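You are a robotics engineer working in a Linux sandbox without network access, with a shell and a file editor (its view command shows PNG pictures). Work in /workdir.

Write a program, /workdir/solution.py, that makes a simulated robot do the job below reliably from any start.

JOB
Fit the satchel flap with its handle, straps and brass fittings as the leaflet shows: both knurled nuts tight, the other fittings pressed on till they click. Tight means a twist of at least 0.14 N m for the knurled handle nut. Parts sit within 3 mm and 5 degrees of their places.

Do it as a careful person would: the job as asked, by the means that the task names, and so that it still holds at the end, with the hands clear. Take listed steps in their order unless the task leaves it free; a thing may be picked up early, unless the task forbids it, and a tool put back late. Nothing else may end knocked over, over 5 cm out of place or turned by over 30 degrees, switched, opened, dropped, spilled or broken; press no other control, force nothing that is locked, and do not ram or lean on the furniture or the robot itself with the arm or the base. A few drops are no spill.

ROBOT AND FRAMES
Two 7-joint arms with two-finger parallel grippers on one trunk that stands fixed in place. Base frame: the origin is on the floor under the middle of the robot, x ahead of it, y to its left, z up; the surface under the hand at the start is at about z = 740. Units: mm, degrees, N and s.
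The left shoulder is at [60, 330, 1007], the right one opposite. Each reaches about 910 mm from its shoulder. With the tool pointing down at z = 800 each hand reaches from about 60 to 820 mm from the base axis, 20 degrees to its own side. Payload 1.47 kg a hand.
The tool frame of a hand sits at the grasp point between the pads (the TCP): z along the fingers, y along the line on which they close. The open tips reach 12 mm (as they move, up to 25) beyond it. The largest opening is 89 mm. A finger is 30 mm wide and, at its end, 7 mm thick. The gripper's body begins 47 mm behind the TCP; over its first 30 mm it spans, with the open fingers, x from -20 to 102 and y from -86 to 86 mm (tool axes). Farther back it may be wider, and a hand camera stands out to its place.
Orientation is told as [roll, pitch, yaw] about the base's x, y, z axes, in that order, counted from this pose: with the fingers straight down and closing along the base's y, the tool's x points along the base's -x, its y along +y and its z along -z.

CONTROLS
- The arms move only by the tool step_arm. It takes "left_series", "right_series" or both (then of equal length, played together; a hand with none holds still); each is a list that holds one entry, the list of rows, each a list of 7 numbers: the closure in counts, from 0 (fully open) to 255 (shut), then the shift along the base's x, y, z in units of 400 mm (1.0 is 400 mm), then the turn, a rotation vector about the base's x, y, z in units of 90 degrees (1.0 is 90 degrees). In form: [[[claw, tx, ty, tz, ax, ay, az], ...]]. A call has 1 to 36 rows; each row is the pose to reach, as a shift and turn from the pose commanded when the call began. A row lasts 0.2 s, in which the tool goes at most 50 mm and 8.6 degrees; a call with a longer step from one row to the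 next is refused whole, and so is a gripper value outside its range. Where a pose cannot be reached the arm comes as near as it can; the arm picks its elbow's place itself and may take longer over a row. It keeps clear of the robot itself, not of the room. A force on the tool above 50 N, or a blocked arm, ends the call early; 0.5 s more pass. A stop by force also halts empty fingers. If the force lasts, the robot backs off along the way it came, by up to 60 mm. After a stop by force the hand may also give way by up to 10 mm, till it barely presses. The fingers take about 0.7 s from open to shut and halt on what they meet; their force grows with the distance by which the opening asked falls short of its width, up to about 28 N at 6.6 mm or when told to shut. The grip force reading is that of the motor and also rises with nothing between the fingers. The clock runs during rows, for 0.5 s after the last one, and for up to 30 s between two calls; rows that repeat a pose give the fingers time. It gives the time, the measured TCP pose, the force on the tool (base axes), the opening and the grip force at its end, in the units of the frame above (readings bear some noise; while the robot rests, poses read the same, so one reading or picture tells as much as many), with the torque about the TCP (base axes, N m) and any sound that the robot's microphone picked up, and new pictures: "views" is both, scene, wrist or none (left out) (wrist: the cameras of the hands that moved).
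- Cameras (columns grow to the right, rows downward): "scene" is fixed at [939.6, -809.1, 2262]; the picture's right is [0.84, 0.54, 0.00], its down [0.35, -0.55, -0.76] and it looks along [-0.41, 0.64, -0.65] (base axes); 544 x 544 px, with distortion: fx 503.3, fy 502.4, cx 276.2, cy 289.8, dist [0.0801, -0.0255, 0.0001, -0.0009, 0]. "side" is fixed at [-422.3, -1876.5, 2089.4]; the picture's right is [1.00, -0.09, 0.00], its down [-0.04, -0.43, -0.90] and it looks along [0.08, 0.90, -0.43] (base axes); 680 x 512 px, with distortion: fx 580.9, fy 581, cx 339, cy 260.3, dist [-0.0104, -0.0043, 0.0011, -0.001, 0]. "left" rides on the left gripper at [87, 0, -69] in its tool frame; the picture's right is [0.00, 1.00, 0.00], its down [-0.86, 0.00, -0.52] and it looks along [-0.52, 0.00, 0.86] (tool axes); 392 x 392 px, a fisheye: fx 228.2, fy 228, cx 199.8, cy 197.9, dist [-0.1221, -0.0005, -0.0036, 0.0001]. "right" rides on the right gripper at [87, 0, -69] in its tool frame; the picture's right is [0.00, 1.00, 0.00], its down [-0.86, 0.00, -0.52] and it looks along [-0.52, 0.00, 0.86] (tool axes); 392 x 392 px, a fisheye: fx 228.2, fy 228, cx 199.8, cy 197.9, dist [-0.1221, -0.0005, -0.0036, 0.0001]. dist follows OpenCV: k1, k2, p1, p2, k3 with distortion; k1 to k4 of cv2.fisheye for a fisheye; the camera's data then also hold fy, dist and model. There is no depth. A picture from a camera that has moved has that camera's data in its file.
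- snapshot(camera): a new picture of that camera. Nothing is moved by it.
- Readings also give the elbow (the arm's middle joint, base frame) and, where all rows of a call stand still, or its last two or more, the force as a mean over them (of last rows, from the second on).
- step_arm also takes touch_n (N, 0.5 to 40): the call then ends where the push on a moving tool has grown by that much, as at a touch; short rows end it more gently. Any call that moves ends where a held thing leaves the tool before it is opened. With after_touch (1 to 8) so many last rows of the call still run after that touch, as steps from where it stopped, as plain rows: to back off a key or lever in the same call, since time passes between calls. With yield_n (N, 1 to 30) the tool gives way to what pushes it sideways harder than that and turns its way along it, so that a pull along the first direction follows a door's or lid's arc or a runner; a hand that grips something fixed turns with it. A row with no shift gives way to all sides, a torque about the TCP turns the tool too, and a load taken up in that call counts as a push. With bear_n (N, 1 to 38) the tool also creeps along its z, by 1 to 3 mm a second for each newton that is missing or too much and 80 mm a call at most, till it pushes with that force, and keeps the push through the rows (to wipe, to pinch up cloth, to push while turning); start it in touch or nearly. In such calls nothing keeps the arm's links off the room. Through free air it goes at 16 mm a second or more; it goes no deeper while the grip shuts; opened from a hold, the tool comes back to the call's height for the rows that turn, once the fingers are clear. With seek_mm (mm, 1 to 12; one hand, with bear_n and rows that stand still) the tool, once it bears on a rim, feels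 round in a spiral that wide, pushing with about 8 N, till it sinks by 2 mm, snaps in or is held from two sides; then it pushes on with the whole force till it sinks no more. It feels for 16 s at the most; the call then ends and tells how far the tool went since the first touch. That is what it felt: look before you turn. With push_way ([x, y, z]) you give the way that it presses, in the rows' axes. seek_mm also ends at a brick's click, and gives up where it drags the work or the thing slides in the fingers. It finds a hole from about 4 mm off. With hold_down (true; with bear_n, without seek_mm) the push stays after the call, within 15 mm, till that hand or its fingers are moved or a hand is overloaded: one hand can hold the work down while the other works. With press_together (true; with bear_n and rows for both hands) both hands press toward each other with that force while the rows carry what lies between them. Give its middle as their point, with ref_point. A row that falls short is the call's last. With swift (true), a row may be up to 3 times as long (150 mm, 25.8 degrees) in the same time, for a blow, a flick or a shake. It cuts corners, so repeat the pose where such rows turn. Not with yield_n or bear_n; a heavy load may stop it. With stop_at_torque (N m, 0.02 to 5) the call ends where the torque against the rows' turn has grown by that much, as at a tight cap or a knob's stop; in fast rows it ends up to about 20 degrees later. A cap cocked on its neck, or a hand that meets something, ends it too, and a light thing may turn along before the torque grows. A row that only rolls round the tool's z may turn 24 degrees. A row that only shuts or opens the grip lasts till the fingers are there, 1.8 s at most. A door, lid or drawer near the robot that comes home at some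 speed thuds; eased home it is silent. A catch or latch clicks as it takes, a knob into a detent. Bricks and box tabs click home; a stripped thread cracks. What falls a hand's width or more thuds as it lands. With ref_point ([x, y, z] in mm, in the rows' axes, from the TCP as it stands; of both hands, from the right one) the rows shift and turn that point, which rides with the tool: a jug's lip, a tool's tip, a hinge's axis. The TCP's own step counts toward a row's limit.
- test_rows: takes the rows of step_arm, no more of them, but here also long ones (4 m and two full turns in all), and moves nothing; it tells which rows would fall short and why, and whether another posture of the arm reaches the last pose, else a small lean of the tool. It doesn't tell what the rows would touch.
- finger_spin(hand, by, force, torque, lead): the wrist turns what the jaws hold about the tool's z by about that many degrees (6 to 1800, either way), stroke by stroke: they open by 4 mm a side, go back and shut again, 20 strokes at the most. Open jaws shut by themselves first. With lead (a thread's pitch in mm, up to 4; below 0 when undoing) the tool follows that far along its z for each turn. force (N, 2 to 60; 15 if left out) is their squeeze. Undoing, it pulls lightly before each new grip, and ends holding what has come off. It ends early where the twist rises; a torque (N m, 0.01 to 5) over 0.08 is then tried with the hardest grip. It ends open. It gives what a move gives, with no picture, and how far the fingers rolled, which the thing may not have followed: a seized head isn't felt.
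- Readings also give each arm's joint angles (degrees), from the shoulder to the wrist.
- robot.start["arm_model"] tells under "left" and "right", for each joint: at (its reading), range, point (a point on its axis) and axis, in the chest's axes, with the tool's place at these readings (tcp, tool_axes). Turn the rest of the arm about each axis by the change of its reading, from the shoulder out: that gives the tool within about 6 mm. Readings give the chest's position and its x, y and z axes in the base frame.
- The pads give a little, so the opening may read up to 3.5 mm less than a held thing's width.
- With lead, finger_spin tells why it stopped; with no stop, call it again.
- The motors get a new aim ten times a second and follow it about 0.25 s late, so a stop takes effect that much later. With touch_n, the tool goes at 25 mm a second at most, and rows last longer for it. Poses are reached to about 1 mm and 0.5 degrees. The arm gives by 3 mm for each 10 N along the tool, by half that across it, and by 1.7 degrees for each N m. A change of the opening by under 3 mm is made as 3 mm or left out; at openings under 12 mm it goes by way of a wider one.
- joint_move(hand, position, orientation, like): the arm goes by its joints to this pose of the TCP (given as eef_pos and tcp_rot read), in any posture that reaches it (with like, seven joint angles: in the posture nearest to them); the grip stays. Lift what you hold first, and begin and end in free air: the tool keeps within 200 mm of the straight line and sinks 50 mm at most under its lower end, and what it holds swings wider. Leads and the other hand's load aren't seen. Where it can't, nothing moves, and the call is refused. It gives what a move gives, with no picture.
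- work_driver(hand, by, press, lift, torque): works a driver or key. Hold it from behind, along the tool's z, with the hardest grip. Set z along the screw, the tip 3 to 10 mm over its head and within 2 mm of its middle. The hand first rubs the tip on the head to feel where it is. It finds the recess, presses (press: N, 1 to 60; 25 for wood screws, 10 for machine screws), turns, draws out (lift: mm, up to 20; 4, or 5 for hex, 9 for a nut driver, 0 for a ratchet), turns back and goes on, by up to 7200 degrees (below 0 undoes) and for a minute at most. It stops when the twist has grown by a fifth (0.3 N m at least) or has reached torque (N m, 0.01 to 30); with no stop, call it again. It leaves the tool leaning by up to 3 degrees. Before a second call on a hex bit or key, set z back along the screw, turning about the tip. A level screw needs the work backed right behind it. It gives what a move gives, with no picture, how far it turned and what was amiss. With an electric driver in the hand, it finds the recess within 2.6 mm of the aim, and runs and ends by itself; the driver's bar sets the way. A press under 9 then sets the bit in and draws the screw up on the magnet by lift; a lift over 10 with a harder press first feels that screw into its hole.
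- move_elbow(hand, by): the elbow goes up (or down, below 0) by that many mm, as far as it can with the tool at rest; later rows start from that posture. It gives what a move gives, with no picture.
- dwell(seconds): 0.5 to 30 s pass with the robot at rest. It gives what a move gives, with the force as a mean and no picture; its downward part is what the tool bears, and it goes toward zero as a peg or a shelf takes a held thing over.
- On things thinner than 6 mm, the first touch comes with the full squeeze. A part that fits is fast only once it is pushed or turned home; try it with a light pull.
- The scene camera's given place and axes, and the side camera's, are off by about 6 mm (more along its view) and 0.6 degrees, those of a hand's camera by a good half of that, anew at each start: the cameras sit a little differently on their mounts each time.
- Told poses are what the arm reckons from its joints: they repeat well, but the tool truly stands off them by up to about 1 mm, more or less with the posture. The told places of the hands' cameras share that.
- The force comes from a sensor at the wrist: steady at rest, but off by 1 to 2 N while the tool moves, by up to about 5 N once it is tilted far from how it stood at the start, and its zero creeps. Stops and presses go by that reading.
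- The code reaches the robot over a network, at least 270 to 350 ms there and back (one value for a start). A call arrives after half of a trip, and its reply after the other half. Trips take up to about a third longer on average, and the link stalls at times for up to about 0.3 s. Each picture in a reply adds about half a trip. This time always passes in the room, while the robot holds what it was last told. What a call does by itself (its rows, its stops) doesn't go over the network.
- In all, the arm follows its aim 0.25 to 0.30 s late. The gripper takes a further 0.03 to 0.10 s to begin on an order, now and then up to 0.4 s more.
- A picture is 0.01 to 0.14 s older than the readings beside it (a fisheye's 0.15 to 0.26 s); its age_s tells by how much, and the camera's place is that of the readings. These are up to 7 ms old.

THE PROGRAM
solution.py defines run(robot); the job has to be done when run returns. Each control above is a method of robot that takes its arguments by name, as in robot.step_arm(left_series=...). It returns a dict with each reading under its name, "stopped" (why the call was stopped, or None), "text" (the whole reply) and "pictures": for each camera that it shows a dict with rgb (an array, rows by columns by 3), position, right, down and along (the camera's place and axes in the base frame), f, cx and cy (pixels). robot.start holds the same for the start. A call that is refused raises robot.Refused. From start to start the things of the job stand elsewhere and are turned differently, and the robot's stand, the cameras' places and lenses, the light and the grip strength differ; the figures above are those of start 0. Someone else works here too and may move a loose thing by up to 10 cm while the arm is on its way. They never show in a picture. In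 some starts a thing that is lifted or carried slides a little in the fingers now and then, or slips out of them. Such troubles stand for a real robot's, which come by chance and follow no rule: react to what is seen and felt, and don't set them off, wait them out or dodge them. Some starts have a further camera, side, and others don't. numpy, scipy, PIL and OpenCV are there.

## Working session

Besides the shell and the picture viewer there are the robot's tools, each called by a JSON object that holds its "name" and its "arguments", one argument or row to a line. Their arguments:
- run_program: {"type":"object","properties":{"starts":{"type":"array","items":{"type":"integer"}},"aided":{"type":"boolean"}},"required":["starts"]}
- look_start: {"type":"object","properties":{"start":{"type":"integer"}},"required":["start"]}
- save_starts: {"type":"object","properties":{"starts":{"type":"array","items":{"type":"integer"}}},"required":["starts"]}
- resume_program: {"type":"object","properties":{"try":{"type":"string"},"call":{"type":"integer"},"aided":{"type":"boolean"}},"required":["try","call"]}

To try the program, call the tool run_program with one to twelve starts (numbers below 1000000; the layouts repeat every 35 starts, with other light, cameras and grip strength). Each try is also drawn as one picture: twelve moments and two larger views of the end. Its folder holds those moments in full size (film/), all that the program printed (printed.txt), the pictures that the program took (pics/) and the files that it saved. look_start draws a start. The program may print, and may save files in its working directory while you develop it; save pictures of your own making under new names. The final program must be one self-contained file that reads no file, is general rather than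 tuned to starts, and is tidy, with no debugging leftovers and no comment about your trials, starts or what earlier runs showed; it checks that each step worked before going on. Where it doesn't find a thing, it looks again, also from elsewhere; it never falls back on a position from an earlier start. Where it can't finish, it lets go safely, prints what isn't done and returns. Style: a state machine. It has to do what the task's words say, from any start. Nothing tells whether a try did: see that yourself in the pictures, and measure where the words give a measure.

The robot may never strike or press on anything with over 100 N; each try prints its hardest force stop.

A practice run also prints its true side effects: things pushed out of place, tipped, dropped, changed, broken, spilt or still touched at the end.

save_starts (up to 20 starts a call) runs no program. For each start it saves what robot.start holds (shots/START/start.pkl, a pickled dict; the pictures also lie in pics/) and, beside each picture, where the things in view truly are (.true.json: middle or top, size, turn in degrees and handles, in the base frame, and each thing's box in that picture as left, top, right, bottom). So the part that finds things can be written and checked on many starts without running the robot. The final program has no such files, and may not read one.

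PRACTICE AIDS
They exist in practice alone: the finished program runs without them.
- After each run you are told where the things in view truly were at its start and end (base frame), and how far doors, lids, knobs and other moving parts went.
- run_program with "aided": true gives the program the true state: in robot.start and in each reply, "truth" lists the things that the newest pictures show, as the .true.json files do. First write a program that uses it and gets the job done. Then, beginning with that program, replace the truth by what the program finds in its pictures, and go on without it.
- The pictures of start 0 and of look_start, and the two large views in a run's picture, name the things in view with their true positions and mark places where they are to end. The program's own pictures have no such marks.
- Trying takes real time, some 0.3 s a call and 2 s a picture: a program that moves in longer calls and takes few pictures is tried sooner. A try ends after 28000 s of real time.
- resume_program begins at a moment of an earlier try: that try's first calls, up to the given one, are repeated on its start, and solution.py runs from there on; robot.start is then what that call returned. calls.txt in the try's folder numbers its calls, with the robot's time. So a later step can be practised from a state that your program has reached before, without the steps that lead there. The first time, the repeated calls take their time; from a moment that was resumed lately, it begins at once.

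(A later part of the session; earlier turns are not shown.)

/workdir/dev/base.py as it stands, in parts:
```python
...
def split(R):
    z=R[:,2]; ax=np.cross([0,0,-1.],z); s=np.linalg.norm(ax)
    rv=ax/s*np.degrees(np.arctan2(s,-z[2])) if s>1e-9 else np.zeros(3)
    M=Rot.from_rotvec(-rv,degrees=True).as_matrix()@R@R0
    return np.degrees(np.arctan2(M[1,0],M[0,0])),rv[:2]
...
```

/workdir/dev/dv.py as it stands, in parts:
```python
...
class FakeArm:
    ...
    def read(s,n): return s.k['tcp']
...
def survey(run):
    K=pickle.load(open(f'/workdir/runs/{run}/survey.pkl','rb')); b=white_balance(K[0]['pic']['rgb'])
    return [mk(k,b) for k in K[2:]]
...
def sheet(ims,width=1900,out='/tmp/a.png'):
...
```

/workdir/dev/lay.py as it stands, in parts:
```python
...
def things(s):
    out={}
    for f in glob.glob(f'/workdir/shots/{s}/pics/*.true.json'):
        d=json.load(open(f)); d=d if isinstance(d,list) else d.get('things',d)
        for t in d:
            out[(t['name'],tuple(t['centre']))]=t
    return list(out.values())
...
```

```bash
cd /workdir; ls; ls -la dev; wc -l dev/p*.py; cat dev/p0_head.py dev/p1_shapes.py
```

```text
dev
pics
runs
shots
solution.py
start0
total 156
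drwxr-xr-x 3 agent agent 4096 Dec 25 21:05 .
drwxr-xr-x 7 agent agent 4096 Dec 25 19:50 ..
-rw-r--r-- 1 agent agent 4052 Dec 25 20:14 base.py
-rw-r--r-- 1 agent agent  252 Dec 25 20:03 cal5.pkl
-rw-r--r-- 1 agent agent 3384 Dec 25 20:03 calib0.py
-rw-r--r-- 1 agent agent 2182 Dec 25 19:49 cam.py
-rw-r--r-- 1 agent agent 1385 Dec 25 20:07 col.py
-rw-r--r-- 1 agent agent 2100 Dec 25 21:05 dv.py
-rw-r--r-- 1 agent agent  384 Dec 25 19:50 e1.py
-rw-r--r-- 1 agent agent  818 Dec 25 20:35 e10.py
-rw-r--r-- 1 agent agent 1565 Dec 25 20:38 e11.py
-rw-r--r-- 1 agent agent 1742 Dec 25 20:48 e12.py
-rw-r--r-- 1 agent agent  681 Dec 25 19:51 e2.py
-rw-r--r-- 1 agent agent 1539 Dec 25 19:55 e3.py
-rw-r--r-- 1 agent agent 1039 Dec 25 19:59 e4.py
-rw-r--r-- 1 agent agent  955 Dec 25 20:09 e5.py
-rw-r--r-- 1 agent agent  782 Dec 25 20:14 e6.py
-rw-r--r-- 1 agent agent  769 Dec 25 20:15 e7.py
-rw-r--r-- 1 agent agent  624 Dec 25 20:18 e8.py
-rw-r--r-- 1 agent agent  311 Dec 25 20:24 e9.py
-rw-r--r-- 1 agent agent 1057 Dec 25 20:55 lay.py
-rw-r--r-- 1 agent agent  634 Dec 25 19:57 mont.py
drwxr-xr-x 2 agent agent 4096 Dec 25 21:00 old
-rw-r--r-- 1 agent agent 2934 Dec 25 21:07 p0_head.py
-rw-r--r-- 1 agent agent 6948 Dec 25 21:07 p1_shapes.py
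-rw-r--r-- 1 agent agent 6038 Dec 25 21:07 p2_view.py
-rw-r--r-- 1 agent agent 8034 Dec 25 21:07 p3_find.py
-rw-r--r-- 1 agent agent 6090 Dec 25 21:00 p5_arm.py
-rwxr-xr-x 1 agent agent  223 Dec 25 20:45 pr.sh
-rw-r--r-- 1 agent agent  835 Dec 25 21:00 s1.py
-rw-r--r-- 1 agent agent 1013 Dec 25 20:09 t1.py
-rw-r--r-- 1 agent agent 1008 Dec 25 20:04 v1.py
-rw-r--r-- 1 agent agent 2526 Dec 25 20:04 v2.py
-rw-r--r-- 1 agent agent 1730 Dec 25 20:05 v3.py
-rw-r--r-- 1 agent agent 1538 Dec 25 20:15 xlib.py
   88 dev/p0_head.py
  126 dev/p1_shapes.py
  122 dev/p2_view.py
  146 dev/p3_find.py
  126 dev/p5_arm.py
  608 total
"""Fits the satchel flap with its handle, straps and brass fittings, in the leaflet's order.

Lengths are in mm and angles in degrees. A pose is (x, y, z, yaw) of a part's underside middle.
A stance is (x, y, z, facing, pitch) of a tool: its camera stands out toward facing, and pitch
leans the fingers that way, about the line on which they close.
"""
import itertools

import cv2
import numpy as np
from scipy.optimize import least_squares
from scipy.spatial.transform import Rotation

UP = np.array([0.0, 0.0, 1.0])
TABLE = 740.0
CAMERA_IN_TOOL = np.array([87.0, 0.0, -69.0])


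class Trouble(Exception):
    """A step did not go as it was meant to."""


def unit(v):
    v = np.asarray(v, float)
    return v / (np.linalg.norm(v, axis=-1, keepdims=True) + 1e-12)


def wrap(angle, period=360.0):
    return (angle + period / 2) % period - period / 2


def heading(yaw):
    yaw = np.radians(yaw)
    return np.stack([np.cos(yaw), np.sin(yaw), 0 * yaw], -1)


def bearing(v):
    return np.degrees(np.arctan2(v[..., 1], v[..., 0]))


def apart(a, b):
    """Distance in the table's plane."""
    return np.linalg.norm(np.asarray(a, float)[..., :2] - np.asarray(b, float)[..., :2], axis=-1)


def turn(rotvec):
    return Rotation.from_rotvec(rotvec, degrees=True).as_matrix()


def rotvec_of(matrix):
    return Rotation.from_matrix(matrix).as_rotvec(degrees=True)


def carry(poses, points):
    """Points of a part's own frame in the base frame, for one pose or an array of poses."""
    poses, points = np.asarray(poses, float), np.asarray(points, float)
    poses = poses.reshape(poses.shape[:-1] + (1,) * (points.ndim - 1) + (4,))
    c, s = np.cos(np.radians(poses[..., 3])), np.sin(np.radians(poses[..., 3]))
    x, y, z = points[..., 0], points[..., 1], points[..., 2]
    return np.stack([poses[..., 0] + c * x - s * y, poses[..., 1] + s * x + c * y, poses[..., 2] + z], -1)


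def local(pose, points):
    """Points of the base frame in a part's own frame."""
    pose = np.asarray(pose, float)
    offset, way = np.asarray(points, float) - pose[..., :3], heading(pose[..., 3])
    return np.stack([(offset * way).sum(-1), (offset * np.cross(UP, way)).sum(-1), offset[..., 2]], -1)


def compose(pose, inner):
    return np.append(carry(pose, inner[:3]), pose[3] + inner[3])


def tool_axes(stances):
    """The tool's x, y and z axes, as columns."""
    stances = np.asarray(stances, float)
    ahead, pitch = heading(stances[..., 3]), np.radians(stances[..., 4:5])
    x, z = ahead * np.cos(pitch) + UP * np.sin(pitch), ahead * np.sin(pitch) - UP * np.cos(pitch)
    return np.stack([x, np.cross(z, x), z], -1)


def stance_for(point, in_tool, facing, pitch=0.0):
    """The stance that brings a point of the tool to a point of the room."""
    return np.r_[point[:3] - tool_axes((0, 0, 0, facing, pitch)) @ in_tool, facing, pitch]


def raised(stance, by):
    return stance + np.r_[0, 0, by, np.zeros(len(stance) - 3)]


# ---------------------------------------------------------------- the things of the job

def oval(a, b, x=0.0, y=0.0):
    t = np.linspace(0, 2 * np.pi, 48, endpoint=False)
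    return np.stack([x + a * np.cos(t), y + b * np.sin(t)], 1)


def slab(x0, x1, half, radii=0.5):
    """Outline of a rectangle with rounded corners, anticlockwise from its +x, +y corner."""
    corners = zip((x1, x0, x0, x1), (half, half, -half, -half), np.broadcast_to(radii, 4))
    points = []
    for k, (x, y, r) in enumerate(corners):
        t = np.radians(np.linspace(0, 90, 13) + 90 * k)
        centre = np.array([x - r * (1 if k in (0, 3) else -1), y - r * np.sign(y)])
        points.append(centre + r * np.stack([np.cos(t), np.sin(t)], 1))
    return np.vstack(points)


def along_outline(outline, spacing):
    """Evenly spread points of a closed outline, with their tangents."""
    ring = np.vstack([outline, outline[:1]])
    length = np.r_[0, np.cumsum(np.linalg.norm(np.diff(ring, axis=0), axis=1))]
    at = np.linspace(0, length[-1], max(12, int(length[-1] / spacing)), endpoint=False)

    def point(s):
        s = s % length[-1]
        return np.stack([np.interp(s, length, ring[:, 0]), np.interp(s, length, ring[:, 1]), 0 * s], 1)
    return point(at), unit(point(at + 0.3) - point(at - 0.3))


def probes_across(outline, low, high, spacing, gap):
    """Pairs of points on either side of a prism's outline: on its top, beside its top, beside its foot."""
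    points, tangents = along_outline(outline, spacing)
    out = np.cross(tangents, UP) * gap
    return np.stack([points - out + high * UP, points + out + high * UP, points + out + low * UP], 1)


class Shape:
    """A kind of thing. Its prisms (outline, low, high) and marks (outline, height) give the edges
    that are looked for, its bulk (outline, high) what else stands in the way, its probes where its
    colour ends. It looks the same again after a turn by period; 0 stands for round."""

    def __init__(self, name, colour, prisms, marks=(), bulk=(), probes=(), dome=None, period=360, grain=2.0,
                 hollow=0.0):
        self.name, self.colour, self.dome = name, colour, dome
        self.period, self.grain, self.hollow = period, grain, hollow
        self.bulk = [(outline, high) for outline, _, high in prisms] + list(bulk)
        self.height = max(high for _, high in self.bulk)
        self.corners = np.vstack([outline for outline, _ in self.bulk])
        self.radius = np.linalg.norm(self.corners, axis=1).max()
        spacing = np.clip(self.radius / 25, 1, 3)
        self.rims = [(*along_outline(outline, spacing), low, high) for outline, low, high in prisms]
        self.marks = [(*along_outline(outline, 0.8), z) for outline, z in marks]
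        self.probes = np.vstack([probes_across(*prism, 4 * spacing, 1.25 * grain) for prism in prisms] + list(probes))

    def edges(self, eye):
        """Points and tangents of the edges seen from eye, all in the thing's own frame."""
        points, tangents = [], []
        for p, t, low, high in self.rims:
            facing = (np.cross(t, UP) * unit(eye - p)).sum(1)
            shown = facing > -0.1 if self.dome else np.ones(len(p), bool)
            points += [p[shown] + high * UP, p[facing > 0.15] + low * UP]
            tangents += [t[shown], t[facing > 0.15]]
        for p, t, z in self.marks:
            points.append(p + z * UP)
            tangents.append(t)
        if self.dome:
            radius, base, rise = self.dome
            size = np.array([radius, radius, rise])
            sight = unit((eye - base * UP) / size)
            side = unit(np.cross(sight, UP + 1e-3))
            t = np.linspace(0.15, np.pi - 0.15, 16)[:, None]
            back = np.cross(side, sight)
            points.append(base * UP + size * (side * np.cos(t) + back * np.sin(t)))
            tangents.append(unit(size * (back * np.cos(t) - side * np.sin(t))))
        return np.vstack(points), np.vstack(tangents)

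    def covers(self, pose, points, margin=0.0):
        """Whether the points lie within the box around the thing, seen from above."""
        inner = local(pose, np.asarray(points)[..., :3])[..., :2]
        return ((inner > self.corners.min(0) - margin) & (inner < self.corners.max(0) + margin)).all(-1)


def holes(places, z):
    return [(oval(2.9, 2.9, x), z) for x in places]


def pegs(places, high):
    return [(oval(2.5, 2.5, side * x, y), high) for x, y in places for side in (-1, 1)]


def on_leaflet(across, up):
    """Points of a leaflet's leaning face, from the middle of its foot; its x leads away from the reader."""
    across, up = np.broadcast_arrays(across, up)
    return np.stack([up * np.cos(np.radians(LEAFLET_SLOPE)), across, up * np.sin(np.radians(LEAFLET_SLOPE))], -1)


def leaflet_probes():
    across, up, half = np.linspace(-195, 195, 14), np.linspace(40, 220, 8), LEAFLET_SIZE[0] / 2
    pairs = [(on_leaflet(across, 6.0), on_leaflet(across, 0.0) - (7, 0, 0))]
    pairs += [(on_leaflet(side * (half - 5), up), on_leaflet(side * (half + 7), up)) for side in (-1, 1)]
    return [np.stack([inner, outer, outer], 1) for inner, outer in pairs]


LEAFLET_SIZE, LEAFLET_SLOPE = (420, 304), 60
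LEAFLET = Shape('leaflet', 'white', [], bulk=[(slab(0, 240, 210), 265)], probes=leaflet_probes(), grain=6, hollow=20)
FLAP = Shape('satchel flap', 'red', [(slab(-145, 145, 105, (1, 1, 41, 41)), 0, 5)], grain=8,
             bulk=pegs([(86, 70)], 25) + pegs([(118, 70)], 22) + pegs([(85, 5), (85, -32)], 16)
             + pegs([(67.5, -72), (102.5, -72), (14, -72), (24, -5)], 9.5))
STITCHES = along_outline(slab(-140, 140, 100, (0.5, 0.5, 36, 36)), 4)
BAR = Shape('handle bar', 'dark', [(slab(-131, 131, 14, 6), 0, 4)], holes((-118, -86, 86, 118), 4), period=180, grain=3)
STRAP = Shape('pointed strap', 'tan', [(np.array([[78, 11], [-61, 11], [-78, 0], [-61, -11], [78, -11.0]]), 0, 4)],
              holes((27, 64), 4), grain=3)
TAB = Shape('ring tab', 'tan', [(slab(-41, 22, 12, (0.5, 4, 4, 0.5)), 0, 4)], holes((-29, 3), 4),
            bulk=[(slab(14, 41, 16), 9)], grain=3)
HANDLE = Shape('rolled handle', 'tan', [(slab(45, 100, 12, 8), 0, 4), (slab(-100, -45, 12, 8), 0, 4)],
               holes((-86, 86), 4), bulk=[(slab(-62, 62, 8), 51)],
               probes=[probes_across(slab(-40, 40, 7), 44, 44, 12, 4)], period=180, grain=3, hollow=20)
NUT = Shape('knurled handle nut', 'brass', [(oval(9.3, 9.3), 0, 16)], holes((0,), 16), period=0, hollow=6)
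CAP = Shape('rivet cap', 'brass', [(oval(7, 7), 0, 6)], bulk=[(oval(5, 5), 9.5)], dome=(7, 6, 3.5), period=0)
KEEPER = Shape('strap keeper', 'brass', [(slab(-23, 23, 6, 1.5), 0, 8.5)], period=180)
FRAME = Shape('name card frame', 'brass', [(slab(-32, 32, 19, 3), 0, 8)], [(slab(-26, 26, 13), 8)],
              probes=[probes_across(slab(-26, 26, 13)[::-1], 8, 8, 8, 3)], period=180, hollow=18)
LOCK = Shape('oval turn lock', 'brass', [(oval(22, 15), 0, 7)], bulk=[(slab(-11, 11, 3), 18)], period=180)
```

```bash
cd /workdir; cat dev/p2_view.py dev/p3_find.py
```

```text
# ---------------------------------------------------------------- pictures

def tip_reach(opening):
    """How far the fingertips stand beyond the TCP."""
    return np.interp(opening, (0, 14, 26, 38, 50, 70, 89), (24.6, 25.0, 24.6, 23.8, 22.2, 18.0, 11.5))


def box_points(box, spacing):
    counts = [int(np.ceil(abs(b - a) / spacing)) + 1 for a, b in box]
    return np.array(list(itertools.product(*(np.linspace(a, b, n) for (a, b), n in zip(box, counts)))))


def finger_boxes(opening):
    """Boxes, in the tool's axes, around the fingertips, the fingers and their links."""
    tip, half = tip_reach(opening), opening / 2
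    return [((-x, x), (side * max(half - inner, 0), side * (half + outer)), z) for side in (-1, 1)
            for x, inner, outer, z in ((15, 0, 7.5, (tip - 14, tip)), (15, 0, 15, (tip - 42, tip - 14)),
                                       (19, 2, 38, (-47, tip - 42)))]


def white_balance(rgb):
    """Gains that make the gripper's white body, at the foot of a hand camera's picture, grey."""
    rows, columns = rgb.shape[:2]
    white = np.median(rgb[int(0.91 * rows):int(0.97 * rows), int(0.38 * columns):int(0.64 * columns)], (0, 1))
    return white.mean() / white


def ramp(value, zero, one):
    return np.clip((value - zero) / (one - zero), 0, 1)


def sample(image, uv, mode=cv2.INTER_LINEAR):
    flat = uv.reshape(-1, 2).astype(np.float32)
    count = len(flat)
    flat = np.pad(flat, ((0, 1024 - count % 1024), (0, 0))).reshape(-1, 1024, 2)
    values = cv2.remap(image, flat, None, mode)
    return values.reshape((-1,) + image.shape[2:])[:count].reshape(uv.shape[:-1] + image.shape[2:])


class View:
    """One picture of a hand camera."""
    ZOOM = 3

    def __init__(self, picture, arm):
        u, _, v = np.linalg.svd(np.array([picture['right'], picture['down'], picture['along']], float))
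        self.told_axes, self.told_eye = u @ v, np.array(picture['position'], float)
        self.focus = np.array([picture['f'], picture['fy']], np.float32)
        self.middle = np.array([picture['cx'], picture['cy']], np.float32)
        self.dist = [float(k) for k in picture['dist']]
        self.stance = arm.stance
        self.remount(arm.mount)
        self.rgb = (picture['rgb'] * arm.balance).astype(np.float32)
        self.clear = np.zeros(self.rgb.shape[:2], np.uint8)
        cv2.circle(self.clear, tuple(int(c) for c in self.middle), int(0.87 * self.focus[0]), 1, -1)
        self.clear[int(0.82 * len(self.clear)):] = 0
        for box in finger_boxes(arm.opening):
            self.hide(arm.read('eef_pos') + box_points(box, 10) @ arm.axes.T)
        self.clear = cv2.erode(self.clear, np.ones((3, 3), np.uint8))
        self.colours, self.slopes = colour_maps(self.rgb, self.clear), {}

    def remount(self, mount):
        """Applies the camera's offset from its told place: a shift and a turn in its own axes."""
        self.eye = self.told_eye + mount[:3] @ self.told_axes
        self.axes = turn(mount[3:]).T @ self.told_axes

    def project(self, points):
        c = (points - self.eye) @ self.axes.T
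        r = np.hypot(c[..., 0], c[..., 1]) + 1e-9
        t = np.minimum(np.arctan2(r, c[..., 2]), 1.4)
        t2, k = t * t, self.dist
        scale = t * (1 + t2 * (k[0] + t2 * (k[1] + t2 * (k[2] + t2 * k[3])))) / r
        return c[..., :2] * scale[..., None] * self.focus + self.middle

    def hide(self, points):
        """Leaves out what lies behind the convex body through these points."""
        cv2.fillConvexPoly(self.clear, cv2.convexHull(self.project(points).round().astype(np.int32)), 0)

    def at(self, image, points):
        return sample(image, self.project(points))

    def sees(self, points):
        return sample(self.clear, self.project(points), cv2.INTER_NEAREST) > 0

    def merit(self, points):
        """How well the picture shows level things at these points."""
        sight = self.eye - points
        return self.sees(points) * np.maximum(unit(sight)[..., 2], 0) ** 3 / np.linalg.norm(sight, axis=-1)

    def across(self, points, tangents):
        """Pixels of points on a line, and the line's normals in the picture."""
        uv = self.project(points)
        return uv, unit(self.project(points + 0.1 * tangents) - uv)[..., ::-1] * (1, -1)

    def edge_strength(self, uv, normals, blur):
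        """How strongly the colour changes across the given directions."""
        if blur not in self.slopes:
            tone = cv2.GaussianBlur(np.log(self.rgb + 25), (0, 0), blur)
            grey = tone.mean(2, keepdims=True)
            tone = cv2.resize(grey + 1.6 * (tone - grey), None, fx=self.ZOOM, fy=self.ZOOM,
                              interpolation=cv2.INTER_LANCZOS4)
            gain = self.ZOOM * np.hypot(blur, 0.9) / 8
            self.slopes[blur] = [cv2.Sobel(tone, -1, 1 - k, k, scale=gain) for k in (0, 1)]
        at = (uv + 0.5) * self.ZOOM - 0.5
        slope = sum(sample(self.slopes[blur][k], at) * normals[..., k:k + 1] for k in (0, 1))
        return np.linalg.norm(slope, axis=-1)


def colour_maps(rgb, clear):
    """For each colour, how likely each pixel has it, and a tint that drops by about one where it ends."""
    tone = np.log(cv2.GaussianBlur(rgb, (0, 0), 0.7) + 6)
    warm, gold = tone[..., 0] - tone[..., 1], tone[..., 1] - tone[..., 2]
    light = tone.mean(2) - np.log(np.median(rgb[clear > 0].mean(1)) + 6)
    grey = ramp(np.hypot(warm, gold), 0.4, 0.25)
    maps = {'brass': (ramp(gold - warm, 0.3, 0.5) * ramp(gold, 0.4, 0.55), (gold - 0.7 * warm) / 0.3),
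            'tan': (ramp(warm, 0.26, 0.38) * ramp(gold, 0.18, 0.3), np.minimum(warm, 1.6 * gold) / 0.13),
            'red': (ramp(warm - gold, 0.15, 0.3) * ramp(warm, 0.25, 0.4), (warm - gold) / 0.3),
            'dark': (grey * ramp(light, 0.1, -0.15), -light / 0.3),
            'white': (grey * ramp(light, -0.5, -0.2), tone[..., 2] / 0.4),
            'mat': (ramp(np.hypot(warm + 0.09, gold + 0.05), 0.22, 0.14), light)}
    return {name: np.dstack(pair).astype(np.float32) for name, pair in maps.items()}


# ---------------------------------------------------------------- finding things

def grid(low, high, spacing, z):
    """Points of a level patch; rows go with x, columns with y."""
    x, y = np.meshgrid(*(np.arange(a, b, spacing) for a, b in zip(low[:2], high[:2])), indexing='ij')
    return np.stack([x, y, np.full(x.shape, z)], -1)


def top_view(views, colour, points):
    """How likely the points have this colour, each in the picture that shows it best; nan if none does."""
    best, found = np.zeros(points.shape[:-1]), np.full(points.shape[:-1], np.nan)
    for view in views:
        merit = view.merit(points)
        found = np.where(merit > best, view.at(view.colours[colour], points)[..., 0], found)
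        best = np.maximum(best, merit)
    return found


def colour_scores(views, shape, poses):
    """For each pose, the share of the shape's outline at which its colour ends."""
    merits = np.array([view.merit(poses[:, :3]) for view in views]) + 1e-9
    if shape is LEAFLET:
        merits = np.array([local(poses, view.eye)[:, 0] < 40 for view in views]) * merits ** 0.2
    total, weight, shown = np.zeros((3, len(poses)))
    for view, merit in zip(views, merits):
        for some in np.array_split(np.flatnonzero(merit >= 0.6 * merits.max(0)), 1 + len(poses) // 4000):
            inner, beside, foot = np.moveaxis(carry(poses[some], shape.probes), 2, 0)
            near = ((beside - inner) * (view.eye - inner)).sum(-1, keepdims=True) > 0
            inner, outer = view.project(inner), view.project(np.where(near, foot, beside))
            seen = sample(view.clear, inner, cv2.INTER_NEAREST) & sample(view.clear, outer, cv2.INTER_NEAREST)
            inner, outer = (sample(view.colours[shape.colour], uv) for uv in (inner, outer))
            fits = seen * inner[..., 0] * np.clip(inner[..., 1] - outer[..., 1], 0, 1)
            total[some] += merit[some] * fits.sum(1)
            weight[some] += merit[some] * seen.sum(1)
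            shown[some] = np.maximum(shown[some], seen.mean(1))
    return total / (weight + 1e-12) * ramp(shown, 0.1, 0.5)


def spot(views, shape, low, high, z, most, yaws=None):
    """Rough poses within a patch at which the shape's colour and outline show, the best first."""
    points = grid(low, high, shape.grain, z)
    likely = top_view(views, shape.colour, points + shape.probes[0, 0, 2] * UP) > 0.5
    reach = 2 * int(shape.hollow / shape.grain) + 1
    seeds = points[cv2.dilate(likely.astype(np.uint8), np.ones((reach, reach), np.uint8)) > 0]
    if yaws is None:
        yaws = np.arange(0, 180 if shape.period else 1, min(np.degrees(1.5 * shape.grain / shape.radius), 10))
    poses = np.hstack([np.repeat(seeds, len(yaws), 0), np.tile(yaws, len(seeds))[:, None]])
    if not len(poses):
        return []
    scores, found = colour_scores(views, shape, poses), []
    poses, scores = poses[scores > 0.3], scores[scores > 0.3]
    while len(poses) and len(found) < most:
        pose = poses[scores.argmax()]
        alike = shape.covers(pose, poses, 2.0)
        top = alike & (scores > 0.95 * scores.max()) & (np.abs(poses[:, 3] - pose[3]) < 12)
        found.append(poses[top].mean(0))
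        poses, scores = poses[~alike], scores[~alike]
    return found


def edge_scores(views, shape, poses, blur, centre):
    """For each pose near the centre one, the mean evidence for the shape's edges."""
    total, count = np.zeros(len(poses)), 0
    for view in views:
        points, tangents = shape.edges(local(centre, view.eye))
        shown = view.sees(carry(centre, points))
        points, tangents = points[shown], carry((0, 0, 0, centre[3]), tangents[shown])
        _, normals = view.across(carry(centre, points), tangents)
        strength = view.edge_strength(view.project(carry(poses, points)), normals, blur)
        total, count = total + (strength / (strength + 0.25)).sum(1), count + len(points)
    return total / max(count, 10)


def fit_edges(views, shape, pose, reach):
    """The pose within reach (x, y, z, yaw, in its own axes) at which the edges fit best, and their score."""
    pose, score = np.array(pose, float), 0.0
    reach = np.array(reach, float) * (1, 1, 1, shape.period > 0)
    step = np.array([1.0, 1.0, 1.0, np.degrees(1.0 / shape.radius)])
    for blur, shrink in ((1.2, 1.0), (0.6, 0.4), (0.6, 0.16), (0.6, 0.06)):
        counts = np.ceil(reach / (step * shrink) - 1e-6).astype(int)
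        moves = np.array(list(itertools.product(*(range(-n, n + 1) for n in counts)))) * step * shrink
        poses = np.column_stack([carry(pose, moves[:, :3]), pose[3] + moves[:, 3]])
        scores = edge_scores(views, shape, poses, blur, pose)
        pose, score = poses[scores.argmax()], scores.max()
        reach = np.minimum(reach, 1.2 * step * shrink)
    return pose, score


def best_views(views, point):
    merits = np.array([view.merit(point[:3]) for view in views])
    return [views[k] for k in np.argsort(-merits)[:2] if merits[k] >= 0.7 * merits.max()]


def judge(views, shape, pose):
    """A rough pose made exact, with a score for how well colour and edges agree with it."""
    views, options = best_views(views, pose), []
    for flip in (0, 180) if shape.period == 360 else (0,):
        middle = (shape.rims[0][0].max(0) + shape.rims[0][0].min(0)) * (flip > 0)
        start = compose(pose, np.append(middle, flip))
        fitted, edges = fit_edges(views, shape, start, (5, 3, 0, np.degrees(3 / shape.radius)))
        options.append((edges * colour_scores(views, shape, fitted[None])[0] ** 0.5, fitted))
    return max(options, key=lambda option: option[0])


def stitches_in(view, flap, reach):
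    """Which points of the flap's stitch line show within reach of where they are expected, and their pixels."""
    points, tangents = carry(flap, STITCHES[0] + 5 * UP), carry((0, 0, 0, flap[3]), STITCHES[1])
    normals, offsets = np.cross(tangents, UP), np.arange(-reach - 2, reach + 2.01, 0.2)
    patch = (points[:, None, None] + offsets[:, None, None] * normals[:, None, None]
             + np.linspace(-2, 2, 7)[:, None] * tangents[:, None, None])
    profile = view.at(np.log(view.rgb[..., 1] + 10), patch).mean(-1)
    ridge = profile[:, 10:-10] - np.maximum(profile[:, :-20], profile[:, 20:])
    bulge = profile[:, 10:-10] - (profile[:, :-20] + profile[:, 20:]) / 2
    offsets, peak = offsets[10:-10], ridge.argmax(1)[:, None]
    weights = np.clip(bulge - 0.4 * np.take_along_axis(bulge, peak, 1), 0, None) + 1e-9
    weights *= np.abs(offsets - offsets[peak]) < 1.1
    found = points + normals * (weights @ offsets / weights.sum(1))[:, None]
    shown = view.sees(points) & (unit(view.eye - points)[:, 2] > 0.45)
    return shown & (ridge.max(1) > 0.12) & (np.abs(offsets[peak[:, 0]]) < reach - 0.3), view.project(found)


def fit_stitches(views, flap, doubt, mount=None, reaches=(6, 3, 2)):
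    """The flap's pose from its stitch line, starting from one that is off by about doubt (x, y, z, yaw).
    Given a mount, the camera's mount is fitted too. Also tells how many points of the line agree."""
    start = np.r_[flap, () if mount is None else mount]
    spread = np.r_[doubt, () if mount is None else (4, 4, 4, 0.4, 0.4, 0.4)]

    def misses(guess):
        found = []
        for view, (shown, pixels) in zip(views, sightings):
            if mount is not None:
                view.remount(guess[4:])
            uv, normals = view.across(carry(guess[:4], STITCHES[0][shown] + 5 * UP),
                                      carry((0, 0, 0, guess[3]), STITCHES[1][shown]))
            found.append(((pixels[shown] - uv) * normals).sum(1))
        return np.concatenate(found)

    guess = start
    for reach in reaches:
        sightings = [stitches_in(view, guess[:4], reach) for view in views]
        guess = least_squares(lambda g: np.r_[misses(g), 0.5 * (g - start) / spread], guess,
                              loss='soft_l1', f_scale=0.3, x_scale=spread, max_nfev=25).x
        agreeing = int((np.abs(misses(guess)) < 0.6).sum())
    return guess[:4], guess[4:], agreeing
```

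```bash
cd /workdir; cat dev/p5_arm.py dev/s1.py dev/dv.py dev/lay.py dev/pr.sh; cat /tmp/t.py
```

```text
# ---------------------------------------------------------------- the arms

class Arm:
    """One arm with its gripper and camera. It keeps track of the pose last commanded."""
    SPAN = 643.0        # greatest distance from the shoulder to the wrist
    SWING = 158.0       # greatest angle between the camera's side and the way out from the shoulder

    def __init__(self, robot, hand):
        self.robot, self.hand, self.reply = robot, hand, robot.start
        self.shoulder = np.array(robot.start['chest position']) + (60, 330 if hand == 'left' else -330, 0)
        self.closure, self.mount = 0.0, np.zeros(6)
        self.balance = white_balance(robot.start['pictures'][hand]['rgb'])
        self.take_stock()

    def read(self, name):
        return np.array(self.reply[f'{self.hand}_{name}'], float)

    @property
    def axes(self):
        return Rotation.from_euler('xyz', self.read('tcp_rot'), degrees=True).as_matrix() * (-1, 1, -1)

    @property
    def stance(self):
        x = self.axes[:, 0]
        return self.unwound(np.r_[self.read('eef_pos'), bearing(x), np.degrees(np.arcsin(x[2]))])

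    @property
    def opening(self):
        return float(self.read('gripper_width'))

    def take_stock(self):
        self.aim, self.aim_axes, self.samples = self.read('eef_pos'), self.axes, 1

    def outward(self, point):
        return bearing(np.asarray(point, float)[..., :3] - self.shoulder)

    def unwound(self, stance):
        """The same stance, its facing counted so that the wrist need not pass its limit."""
        stance = np.array(stance, float)
        stance[..., 3] = self.outward(stance) + wrap(stance[..., 3] - self.outward(stance))
        return stance

    def slack(self, stances):
        """By how much the arm could reach farther; below zero where it cannot take the stance."""
        stances = np.asarray(stances, float)
        z = tool_axes(stances)[..., 2]
        link = stances[..., :3] - 247 * z - self.shoulder
        axial = (link * z).sum(-1)
        radial = np.sqrt(np.maximum((link * link).sum(-1) - axial ** 2, 0))
        wound = np.abs(wrap(stances[..., 3] - self.outward(stances))) > self.SWING
        return np.where(wound, -100.0, self.SPAN - np.hypot(radial - 76, axial))

    def spread(self, stances, step, swing=8.0):
        """The way through the stances, cut into steps no longer than given."""
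        stances, way = self.unwound(stances), []
        for a, b in zip(stances, stances[1:]):
            count = max(np.linalg.norm((b - a)[:3]) / step, np.hypot(*(b - a)[3:]) / swing, 1)
            way.append(np.linspace(a, b, int(np.ceil(count)) + 1)[1:])
        return np.vstack(way)

    def send(self, rows, **options):
        """Plays rows of shifts and turns from the commanded pose; tells why they were stopped, if so."""
        series = [[self.closure] + [float(v) for v in np.r_[row[:3] / 400, row[3:] / 90]] for row in rows]
        self.reply = self.robot.step_arm(**{self.hand + '_series': [series]}, **options)
        self.aim, self.aim_axes = self.aim + rows[-1][:3], turn(rows[-1][3:]) @ self.aim_axes
        miss = self.read('eef_pos') - self.aim
        if self.reply['stopped'] or 'bear_n' in options or np.linalg.norm(miss) > 4:
            self.take_stock()
        elif np.linalg.norm(self.read('ft_force')) < 2.5 and np.abs(rows[-1]).max() > 1.5:
            self.samples += 1
            self.aim = self.aim + miss / self.samples
            self.aim_axes = turn(rotvec_of(self.axes @ self.aim_axes.T) / self.samples) @ self.aim_axes
        return self.reply['stopped']

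    def follow(self, stances, step=40.0, swing=8.0, rest=0, **options):
        """Goes through the stances; tells why it was stopped on the way, if so."""
        way = self.spread(np.vstack([self.stance, stances]), step, swing)
        way = np.vstack([way] + [way[-1:]] * rest)
        parts = np.array_split(way, int(np.ceil(len(way) / min(170 // swing, 36))))
        for part in parts:
            rows = np.hstack([part[:, :3] - self.aim, rotvec_of(tool_axes(part) @ self.aim_axes.T)])
            asked = {name: value for name, value in options.items() if name != 'views' or part is parts[-1]}
            if self.send(rows, **asked):
                break
        return self.reply['stopped']

    def go(self, stances, **options):
        """Goes through the stances, and makes sure that it got there."""
        goal = np.atleast_2d(stances)[-1]
        stopped = self.follow(stances, **options)
        miss = self.stance - self.unwound(goal)
        if stopped or np.linalg.norm(miss[:3]) > 4 or np.abs(miss[3:]).max() > 2.5:
            raise Trouble(stopped or f'the {self.hand} arm fell short of its aim')

    def ask_opening(self, width):
        self.closure = float(np.clip(255 * (1 - width / 89), 0, 255))

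    def grip(self, width):
        self.ask_opening(width)
        self.send(np.zeros((1, 6)))

    def bear(self, force, rows=6, **options):
        """Pushes along the fingers; tells whether something clicked."""
        self.send(np.zeros((rows, 6)), bear_n=force, **options)
        return self.heard('snap', 'click')

    def heard(self, *sounds):
        return any(line.startswith('heard') and sound in line
                   for line in self.reply['text'].splitlines() for sound in sounds)

    def straighten(self, stance):
        """Goes by the joints to an upright stance in free air, with the elbow above the hand."""
        way = float(self.outward(stance))
        side = -1 if self.hand == 'left' else 1
        self.reply = self.robot.joint_move(
            hand=self.hand, position=[float(v) for v in stance[:3]], orientation=[0, 0, float(wrap(stance[3] + 180))],
            like=[side * way, 10, 0, 110, 0, 70, -side * float(wrap(stance[3] - way))])
        self.take_stock()

    def view(self):
        """The picture of the last reply, or a new one."""
        if self.hand not in self.reply.get('pictures', {}):
            self.reply = {**self.reply, **self.robot.snapshot(camera=self.hand)}
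        return View(self.reply['pictures'][self.hand], self)
import pickle
def white_balance(rgb): return np.ones(3)
def run(robot):
    L,R=Arm(robot,'left'),Arm(robot,'right')
    keep=[]
    def save(a): keep.append(dict(pic=a.reply['pictures'][a.hand],tcp=a.read('eef_pos'),axes=a.axes,opening=a.opening))
    save(L); save(R)
    R.straighten(np.array([300,-620,1060,-45,0.])); L.straighten(np.array([380,330,1060,0,0.]))
    for x,y,pitch in [(450,610,15),(450,340,15),(450,70,15),(450,-200,15),(740,-200,30),(740,70,30),(740,340,30),(740,610,30)]:
        c=np.array([x,y,1125.]); f=L.outward(c)
        while True:
            st=stance_for(c,CAMERA_IN_TOOL,f,pitch); st[2]=1040
            if L.slack(st)>5: break
            c=c-10*heading(f)
        L.go(st,rest=2,views='wrist'); save(L); print(st.round(),L.read('joint angles').round())
    pickle.dump(keep,open('survey.pkl','wb'))
import sys; sys.path.insert(0,"/workdir/dev")
import glob,json,pickle,time
import numpy as np
from PIL import Image
np.set_printoptions(suppress=True,linewidth=170,precision=2)
exec(''.join(open(f).read() for f in sorted(glob.glob('/workdir/dev/p[0-9]_*.py'))))
class FakeArm:
    def __init__(s,k,balance,mount):
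        s.k=k; s.axes=k['axes']; s.opening=k['opening']; s.balance=balance; s.mount=np.array(mount,float)
        x=s.axes[:,0]; s.stance=np.r_[k['tcp'],bearing(x),np.degrees(np.arcsin(x[2]))]
    def read(s,n): return s.k['tcp']
def mk(k,balance,mount=np.zeros(6)): return View(k['pic'],FakeArm(k,balance,mount))
def survey(run):
    K=pickle.load(open(f'/workdir/runs/{run}/survey.pkl','rb')); b=white_balance(K[0]['pic']['rgb'])
    return [mk(k,b) for k in K[2:]]
def draw(v,items,zoom=4,box=None,gain=1.3,mask=True):
    im=np.clip(v.rgb*gain,0,255)
    if mask: im[v.clear==0]+=np.array([0,30,60])
    im=cv2.resize(np.clip(im,0,255).astype(np.uint8),None,fx=zoom,fy=zoom,interpolation=cv2.INTER_CUBIC)
    al=[]
    for sh,pose in items:
        P=sh.edges(local(pose,v.eye))[0] if sh.rims else sh.probes[:,:2].reshape(-1,3)
        uv=(v.project(carry(pose,P))+.5)*zoom-.5; al.append(uv)
        for u in uv: cv2.circle(im,(int(round(u[0]*8)),int(round(u[1]*8))),6,(0,255,255),-1,cv2.LINE_AA,3)
    if isinstance(box,str):
        al=np.vstack(al); a=np.clip(al.min(0)-8*zoom,0,None).astype(int); b=(al.max(0)+8*zoom).astype(int); im=im[a[1]:b[1],a[0]:b[0]]
    elif box is not None: im=im[box[1]*zoom:box[3]*zoom,box[0]*zoom:box[2]*zoom]
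    return im
def sheet(ims,width=1900,out='/tmp/a.png'):
    rows=[[]];w=0
    for i in ims:
        if i.size==0: continue
        if i.shape[1]>width: i=i[:,:width]
        if w+i.shape[1]>width: rows.append([]);w=0
        rows[-1].append(i);w+=i.shape[1]+3
    o=[]
    for r in rows:
        H=max(i.shape[0] for i in r); a=np.hstack([np.pad(i,((0,H-i.shape[0]+3),(0,3),(0,0))) for i in r]); o.append(a)
    W=max(a.shape[1] for a in o)
    Image.fromarray(np.vstack([np.pad(a,((0,0),(0,W-a.shape[1]),(0,0))) for a in o])).save(out)
exec(open('/workdir/dev/dv.py').read())
def things(s):
    out={}
    for f in glob.glob(f'/workdir/shots/{s}/pics/*.true.json'):
        d=json.load(open(f)); d=d if isinstance(d,list) else d.get('things',d)
        for t in d:
            out[(t['name'],tuple(t['centre']))]=t
    return list(out.values())
if __name__=='__main__':
  for s in range(20):
    T=things(s); S=np.array([60,330]);SR=np.array([60,-330])
    f=[t for t in T if 'flap' in t['name']][0]; fp=(*f['centre'][:2],740,f['yaw'])
    d=np.linalg.norm(carry(fp,[[118,70,0],[-118,70,0],[85,-72,0],[-85,-72,0]])[:,:2]-S,axis=1)
    far=[]
    for t in T:
        c=np.array(t['centre'][:2]); dl=np.linalg.norm(c-S); dr=np.linalg.norm(c-SR)
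        if min(dl,dr)>700 and 'flap' not in t['name']: far.append(f"{t['name'].split()[-1]}({c[0]:.0f},{c[1]:.0f},{t['yaw']:.0f})L{dl:.0f}R{dr:.0f}")
    yaws=[(t['name'].split()[-1],int(t['yaw'])) for t in T if t['name'].split()[-1] in('strap','tab','handle')]
    print(s,len(T),fp[:2],fp[3],'post',d.max().round(),sorted(set(yaws)),' '.join(far))
#!/bin/bash
d=$(ls -d /workdir/runs/* | tail -1); [ -n "$1" ] && d=$(ls -d /workdir/runs/$1*)
cat $d/printed.txt | sed 's/stopped in row/STOP/; s/(left hand): the force on the tool changed by as much//' | cut -c1-${2:-220}
exec(open('/workdir/dev/dv.py').read())
from lay import things
for s in (0,7,9,11):
    V=survey(f'016_start{s}'); t=time.time(); T=things(s)
    F=spot(V,FLAP,(200,-200),(1000,700),TABLE,3); sc,fp=judge(V,FLAP,F[0]); t1=time.time()
    Ls=spot(V,LEAFLET,(350,-900),(1100,700),TABLE,4,np.arange(-20,21,2.)); t2=time.time()
    print(s,round(t1-t,1),round(t2-t1,1),fp,sc)
    print('   ',[(f.round(),colour_scores(V,LEAFLET,f[None]).round(2)) for f in Ls])
    f=[t for t in T if 'flap' in t['name']][0]
    # rough mount from truth for this test
    fp2,m,n=fit_stitches(V,np.r_[f['centre'][:2],740,f['yaw']],(.3,.3,.3,.3),np.zeros(6),(8,5,3)); print('   ',fp2,m,n)
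    for v in V:
        for l in Ls[:2]: v.hide(carry(l,on_leaflet(*np.meshgrid(np.linspace(-210,210,9),np.linspace(0,304,7))).reshape(-1,3)))
    for sh,z,most in ((BAR,754,3),(STRAP,754,5),(TAB,754,8),(HANDLE,740,3),(FRAME,740,3),(LOCK,740,3),(KEEPER,740,6),(NUT,740,10),(CAP,740,16)):
        t=time.time(); C=spot(V,sh,(150,-400),(1000,820),z,most); t1=time.time(); J=sorted([judge(V,sh,c) for c in C],key=lambda j:-j[0])
        def tag(p):
            d=[(apart(p,t['centre']),t['name'].split()[-1]) for t in T]; d=min(d); return f'{d[1]}{d[0]:.0f}' if d[0]<12 else f'({p[0]:.0f},{p[1]:.0f})'
        print(f'  {sh.name[-6:]} {t1-t:.1f} {time.time()-t1:.1f}',' '.join(f'{tag(p)}:{a:.2f}' for a,p in J))
```

View /workdir/start0/pics/000_scene.png

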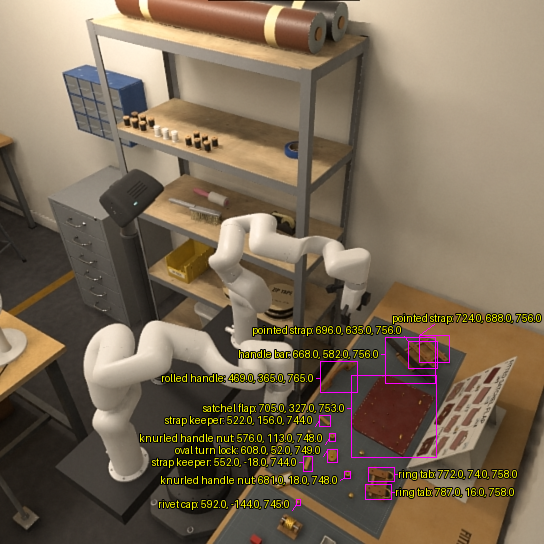

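```bash
cd /workdir; ls runs runs/016_start0 shots | head -80; cat > /tmp/m.py <<'E'
exec(open('/workdir/dev/dv.py').read())
V=survey('016_start'+sys.argv[1])
sheet([cv2.resize(np.clip(v.rgb*1.2,0,255).astype(np.uint8),None,fx=1.2,fy=1.2,interpolation=cv2.INTER_CUBIC) for v in V])
E
python3 /tmp/m.py 0; python3 -c "
exec(open('/workdir/dev/lay.py').read().split('if __name__')[0])
for t in things(0): print(t)
"
```

```text
runs:
002_start0
003_start0
004_start5
005_start5
006_start5
007_start5
008_start5
009_start5
010_start5
011_start5
012_start5
013_start5
014_start5
015_start5
016_start0
016_start11
016_start7
016_start9

runs/016_start0:
calls.txt
film
film.png
pics
printed.txt
solution.py
survey.pkl

shots:
0
1
10
11
12
13
14
15
16
17
18
19
2
3
4
5
6
7
8
9
{'name': 'satchel flap', 'centre': [705.0, 327.0, 753.0], 'size': [290.0, 210.0, 25.0], 'yaw': -92.0, 'tilt': 0, 'foot_top_z': [740.0, 765.0], 'box': [72, 210, 210, 288]}
{'name': 'handle bar', 'centre': [668.0, 582.0, 756.0], 'size': [262.0, 28.0, 4.0], 'yaw': -27.0, 'tilt': 0, 'foot_top_z': [754.0, 758.0], 'box': [224, 192, 311, 285]}
{'name': 'pointed strap', 'centre': [696.0, 635.0, 756.0], 'size': [22.0, 156.0, 4.0], 'yaw': -117.0, 'tilt': 0, 'foot_top_z': [754.0, 758.0], 'box': [259, 228, 309, 278]}
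{'name': 'pointed strap', 'centre': [724.0, 688.0, 756.0], 'size': [22.0, 156.0, 4.0], 'yaw': -117.0, 'tilt': 0, 'foot_top_z': [754.0, 758.0], 'box': [305, 236, 325, 259]}
{'name': 'ring tab', 'centre': [772.0, 74.0, 758.0], 'size': [82.0, 32.0, 9.0], 'yaw': 15.0, 'tilt': 0, 'foot_top_z': [754.0, 763.0], 'box': [49, 253, 68, 276]}
{'name': 'ring tab', 'centre': [787.0, 16.0, 758.0], 'size': [82.0, 32.0, 9.0], 'yaw': 15.0, 'tilt': 0, 'foot_top_z': [754.0, 763.0], 'box': [38, 254, 57, 276]}
{'name': 'rolled handle', 'centre': [469.0, 365.0, 765.0], 'size': [200.0, 24.0, 54.0], 'yaw': 77.0, 'tilt': 0, 'foot_top_z': [738.0, 791.0], 'box': [83, 121, 207, 167]}
{'name': 'knurled handle nut', 'centre': [681.0, 18.0, 748.0], 'size': [19.0, 19.0, 16.0], 'yaw': -6.0, 'tilt': 0, 'foot_top_z': [740.0, 756.0], 'box': [31, 231, 39, 241]}
{'name': 'strap keeper', 'centre': [522.0, 156.0, 744.0], 'size': [46.0, 12.0, 9.0], 'yaw': -16.0, 'tilt': 0, 'foot_top_z': [740.0, 749.0], 'box': [45, 168, 54, 191]}
{'name': 'knurled handle nut', 'centre': [576.0, 113.0, 748.0], 'size': [19.0, 19.0, 16.0], 'yaw': -29.0, 'tilt': 0, 'foot_top_z': [740.0, 756.0], 'box': [39, 197, 47, 209]}
{'name': 'strap keeper', 'centre': [552.0, -18.0, 744.0], 'size': [46.0, 12.0, 9.0], 'yaw': 101.0, 'tilt': 0, 'foot_top_z': [740.0, 749.0], 'box': [9, 189, 18, 198]}
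{'name': 'rivet cap', 'centre': [592.0, -144.0, 745.0], 'size': [14.0, 14.0, 10.0], 'yaw': -18.0, 'tilt': 0, 'foot_top_z': [740.0, 750.0], 'box': [-1, 202, 2, 208]}
{'name': 'rivet cap', 'centre': [514.0, 235.0, 745.0], 'size': [14.0, 14.0, 10.0], 'yaw': -162.0, 'tilt': 0, 'foot_top_z': [740.0, 750.0], 'box': [74, 169, 82, 178]}
{'name': 'rivet cap', 'centre': [558.0, -171.0, 745.0], 'size': [14.0, 14.0, 10.0], 'yaw': 103.0, 'tilt': 0, 'foot_top_z': [740.0, 750.0], 'box': [-6, 193, -3, 198]}
{'name': 'rivet cap', 'centre': [500.0, 90.0, 745.0], 'size': [14.0, 14.0, 10.0], 'yaw': 18.0, 'tilt': 0, 'foot_top_z': [740.0, 750.0], 'box': [26, 168, 33, 176]}
{'name': 'oval turn lock', 'centre': [608.0, 52.0, 749.0], 'size': [44.0, 30.0, 19.0], 'yaw': 110.0, 'tilt': 0, 'foot_top_z': [740.0, 759.0], 'box': [28, 206, 39, 220]}
```

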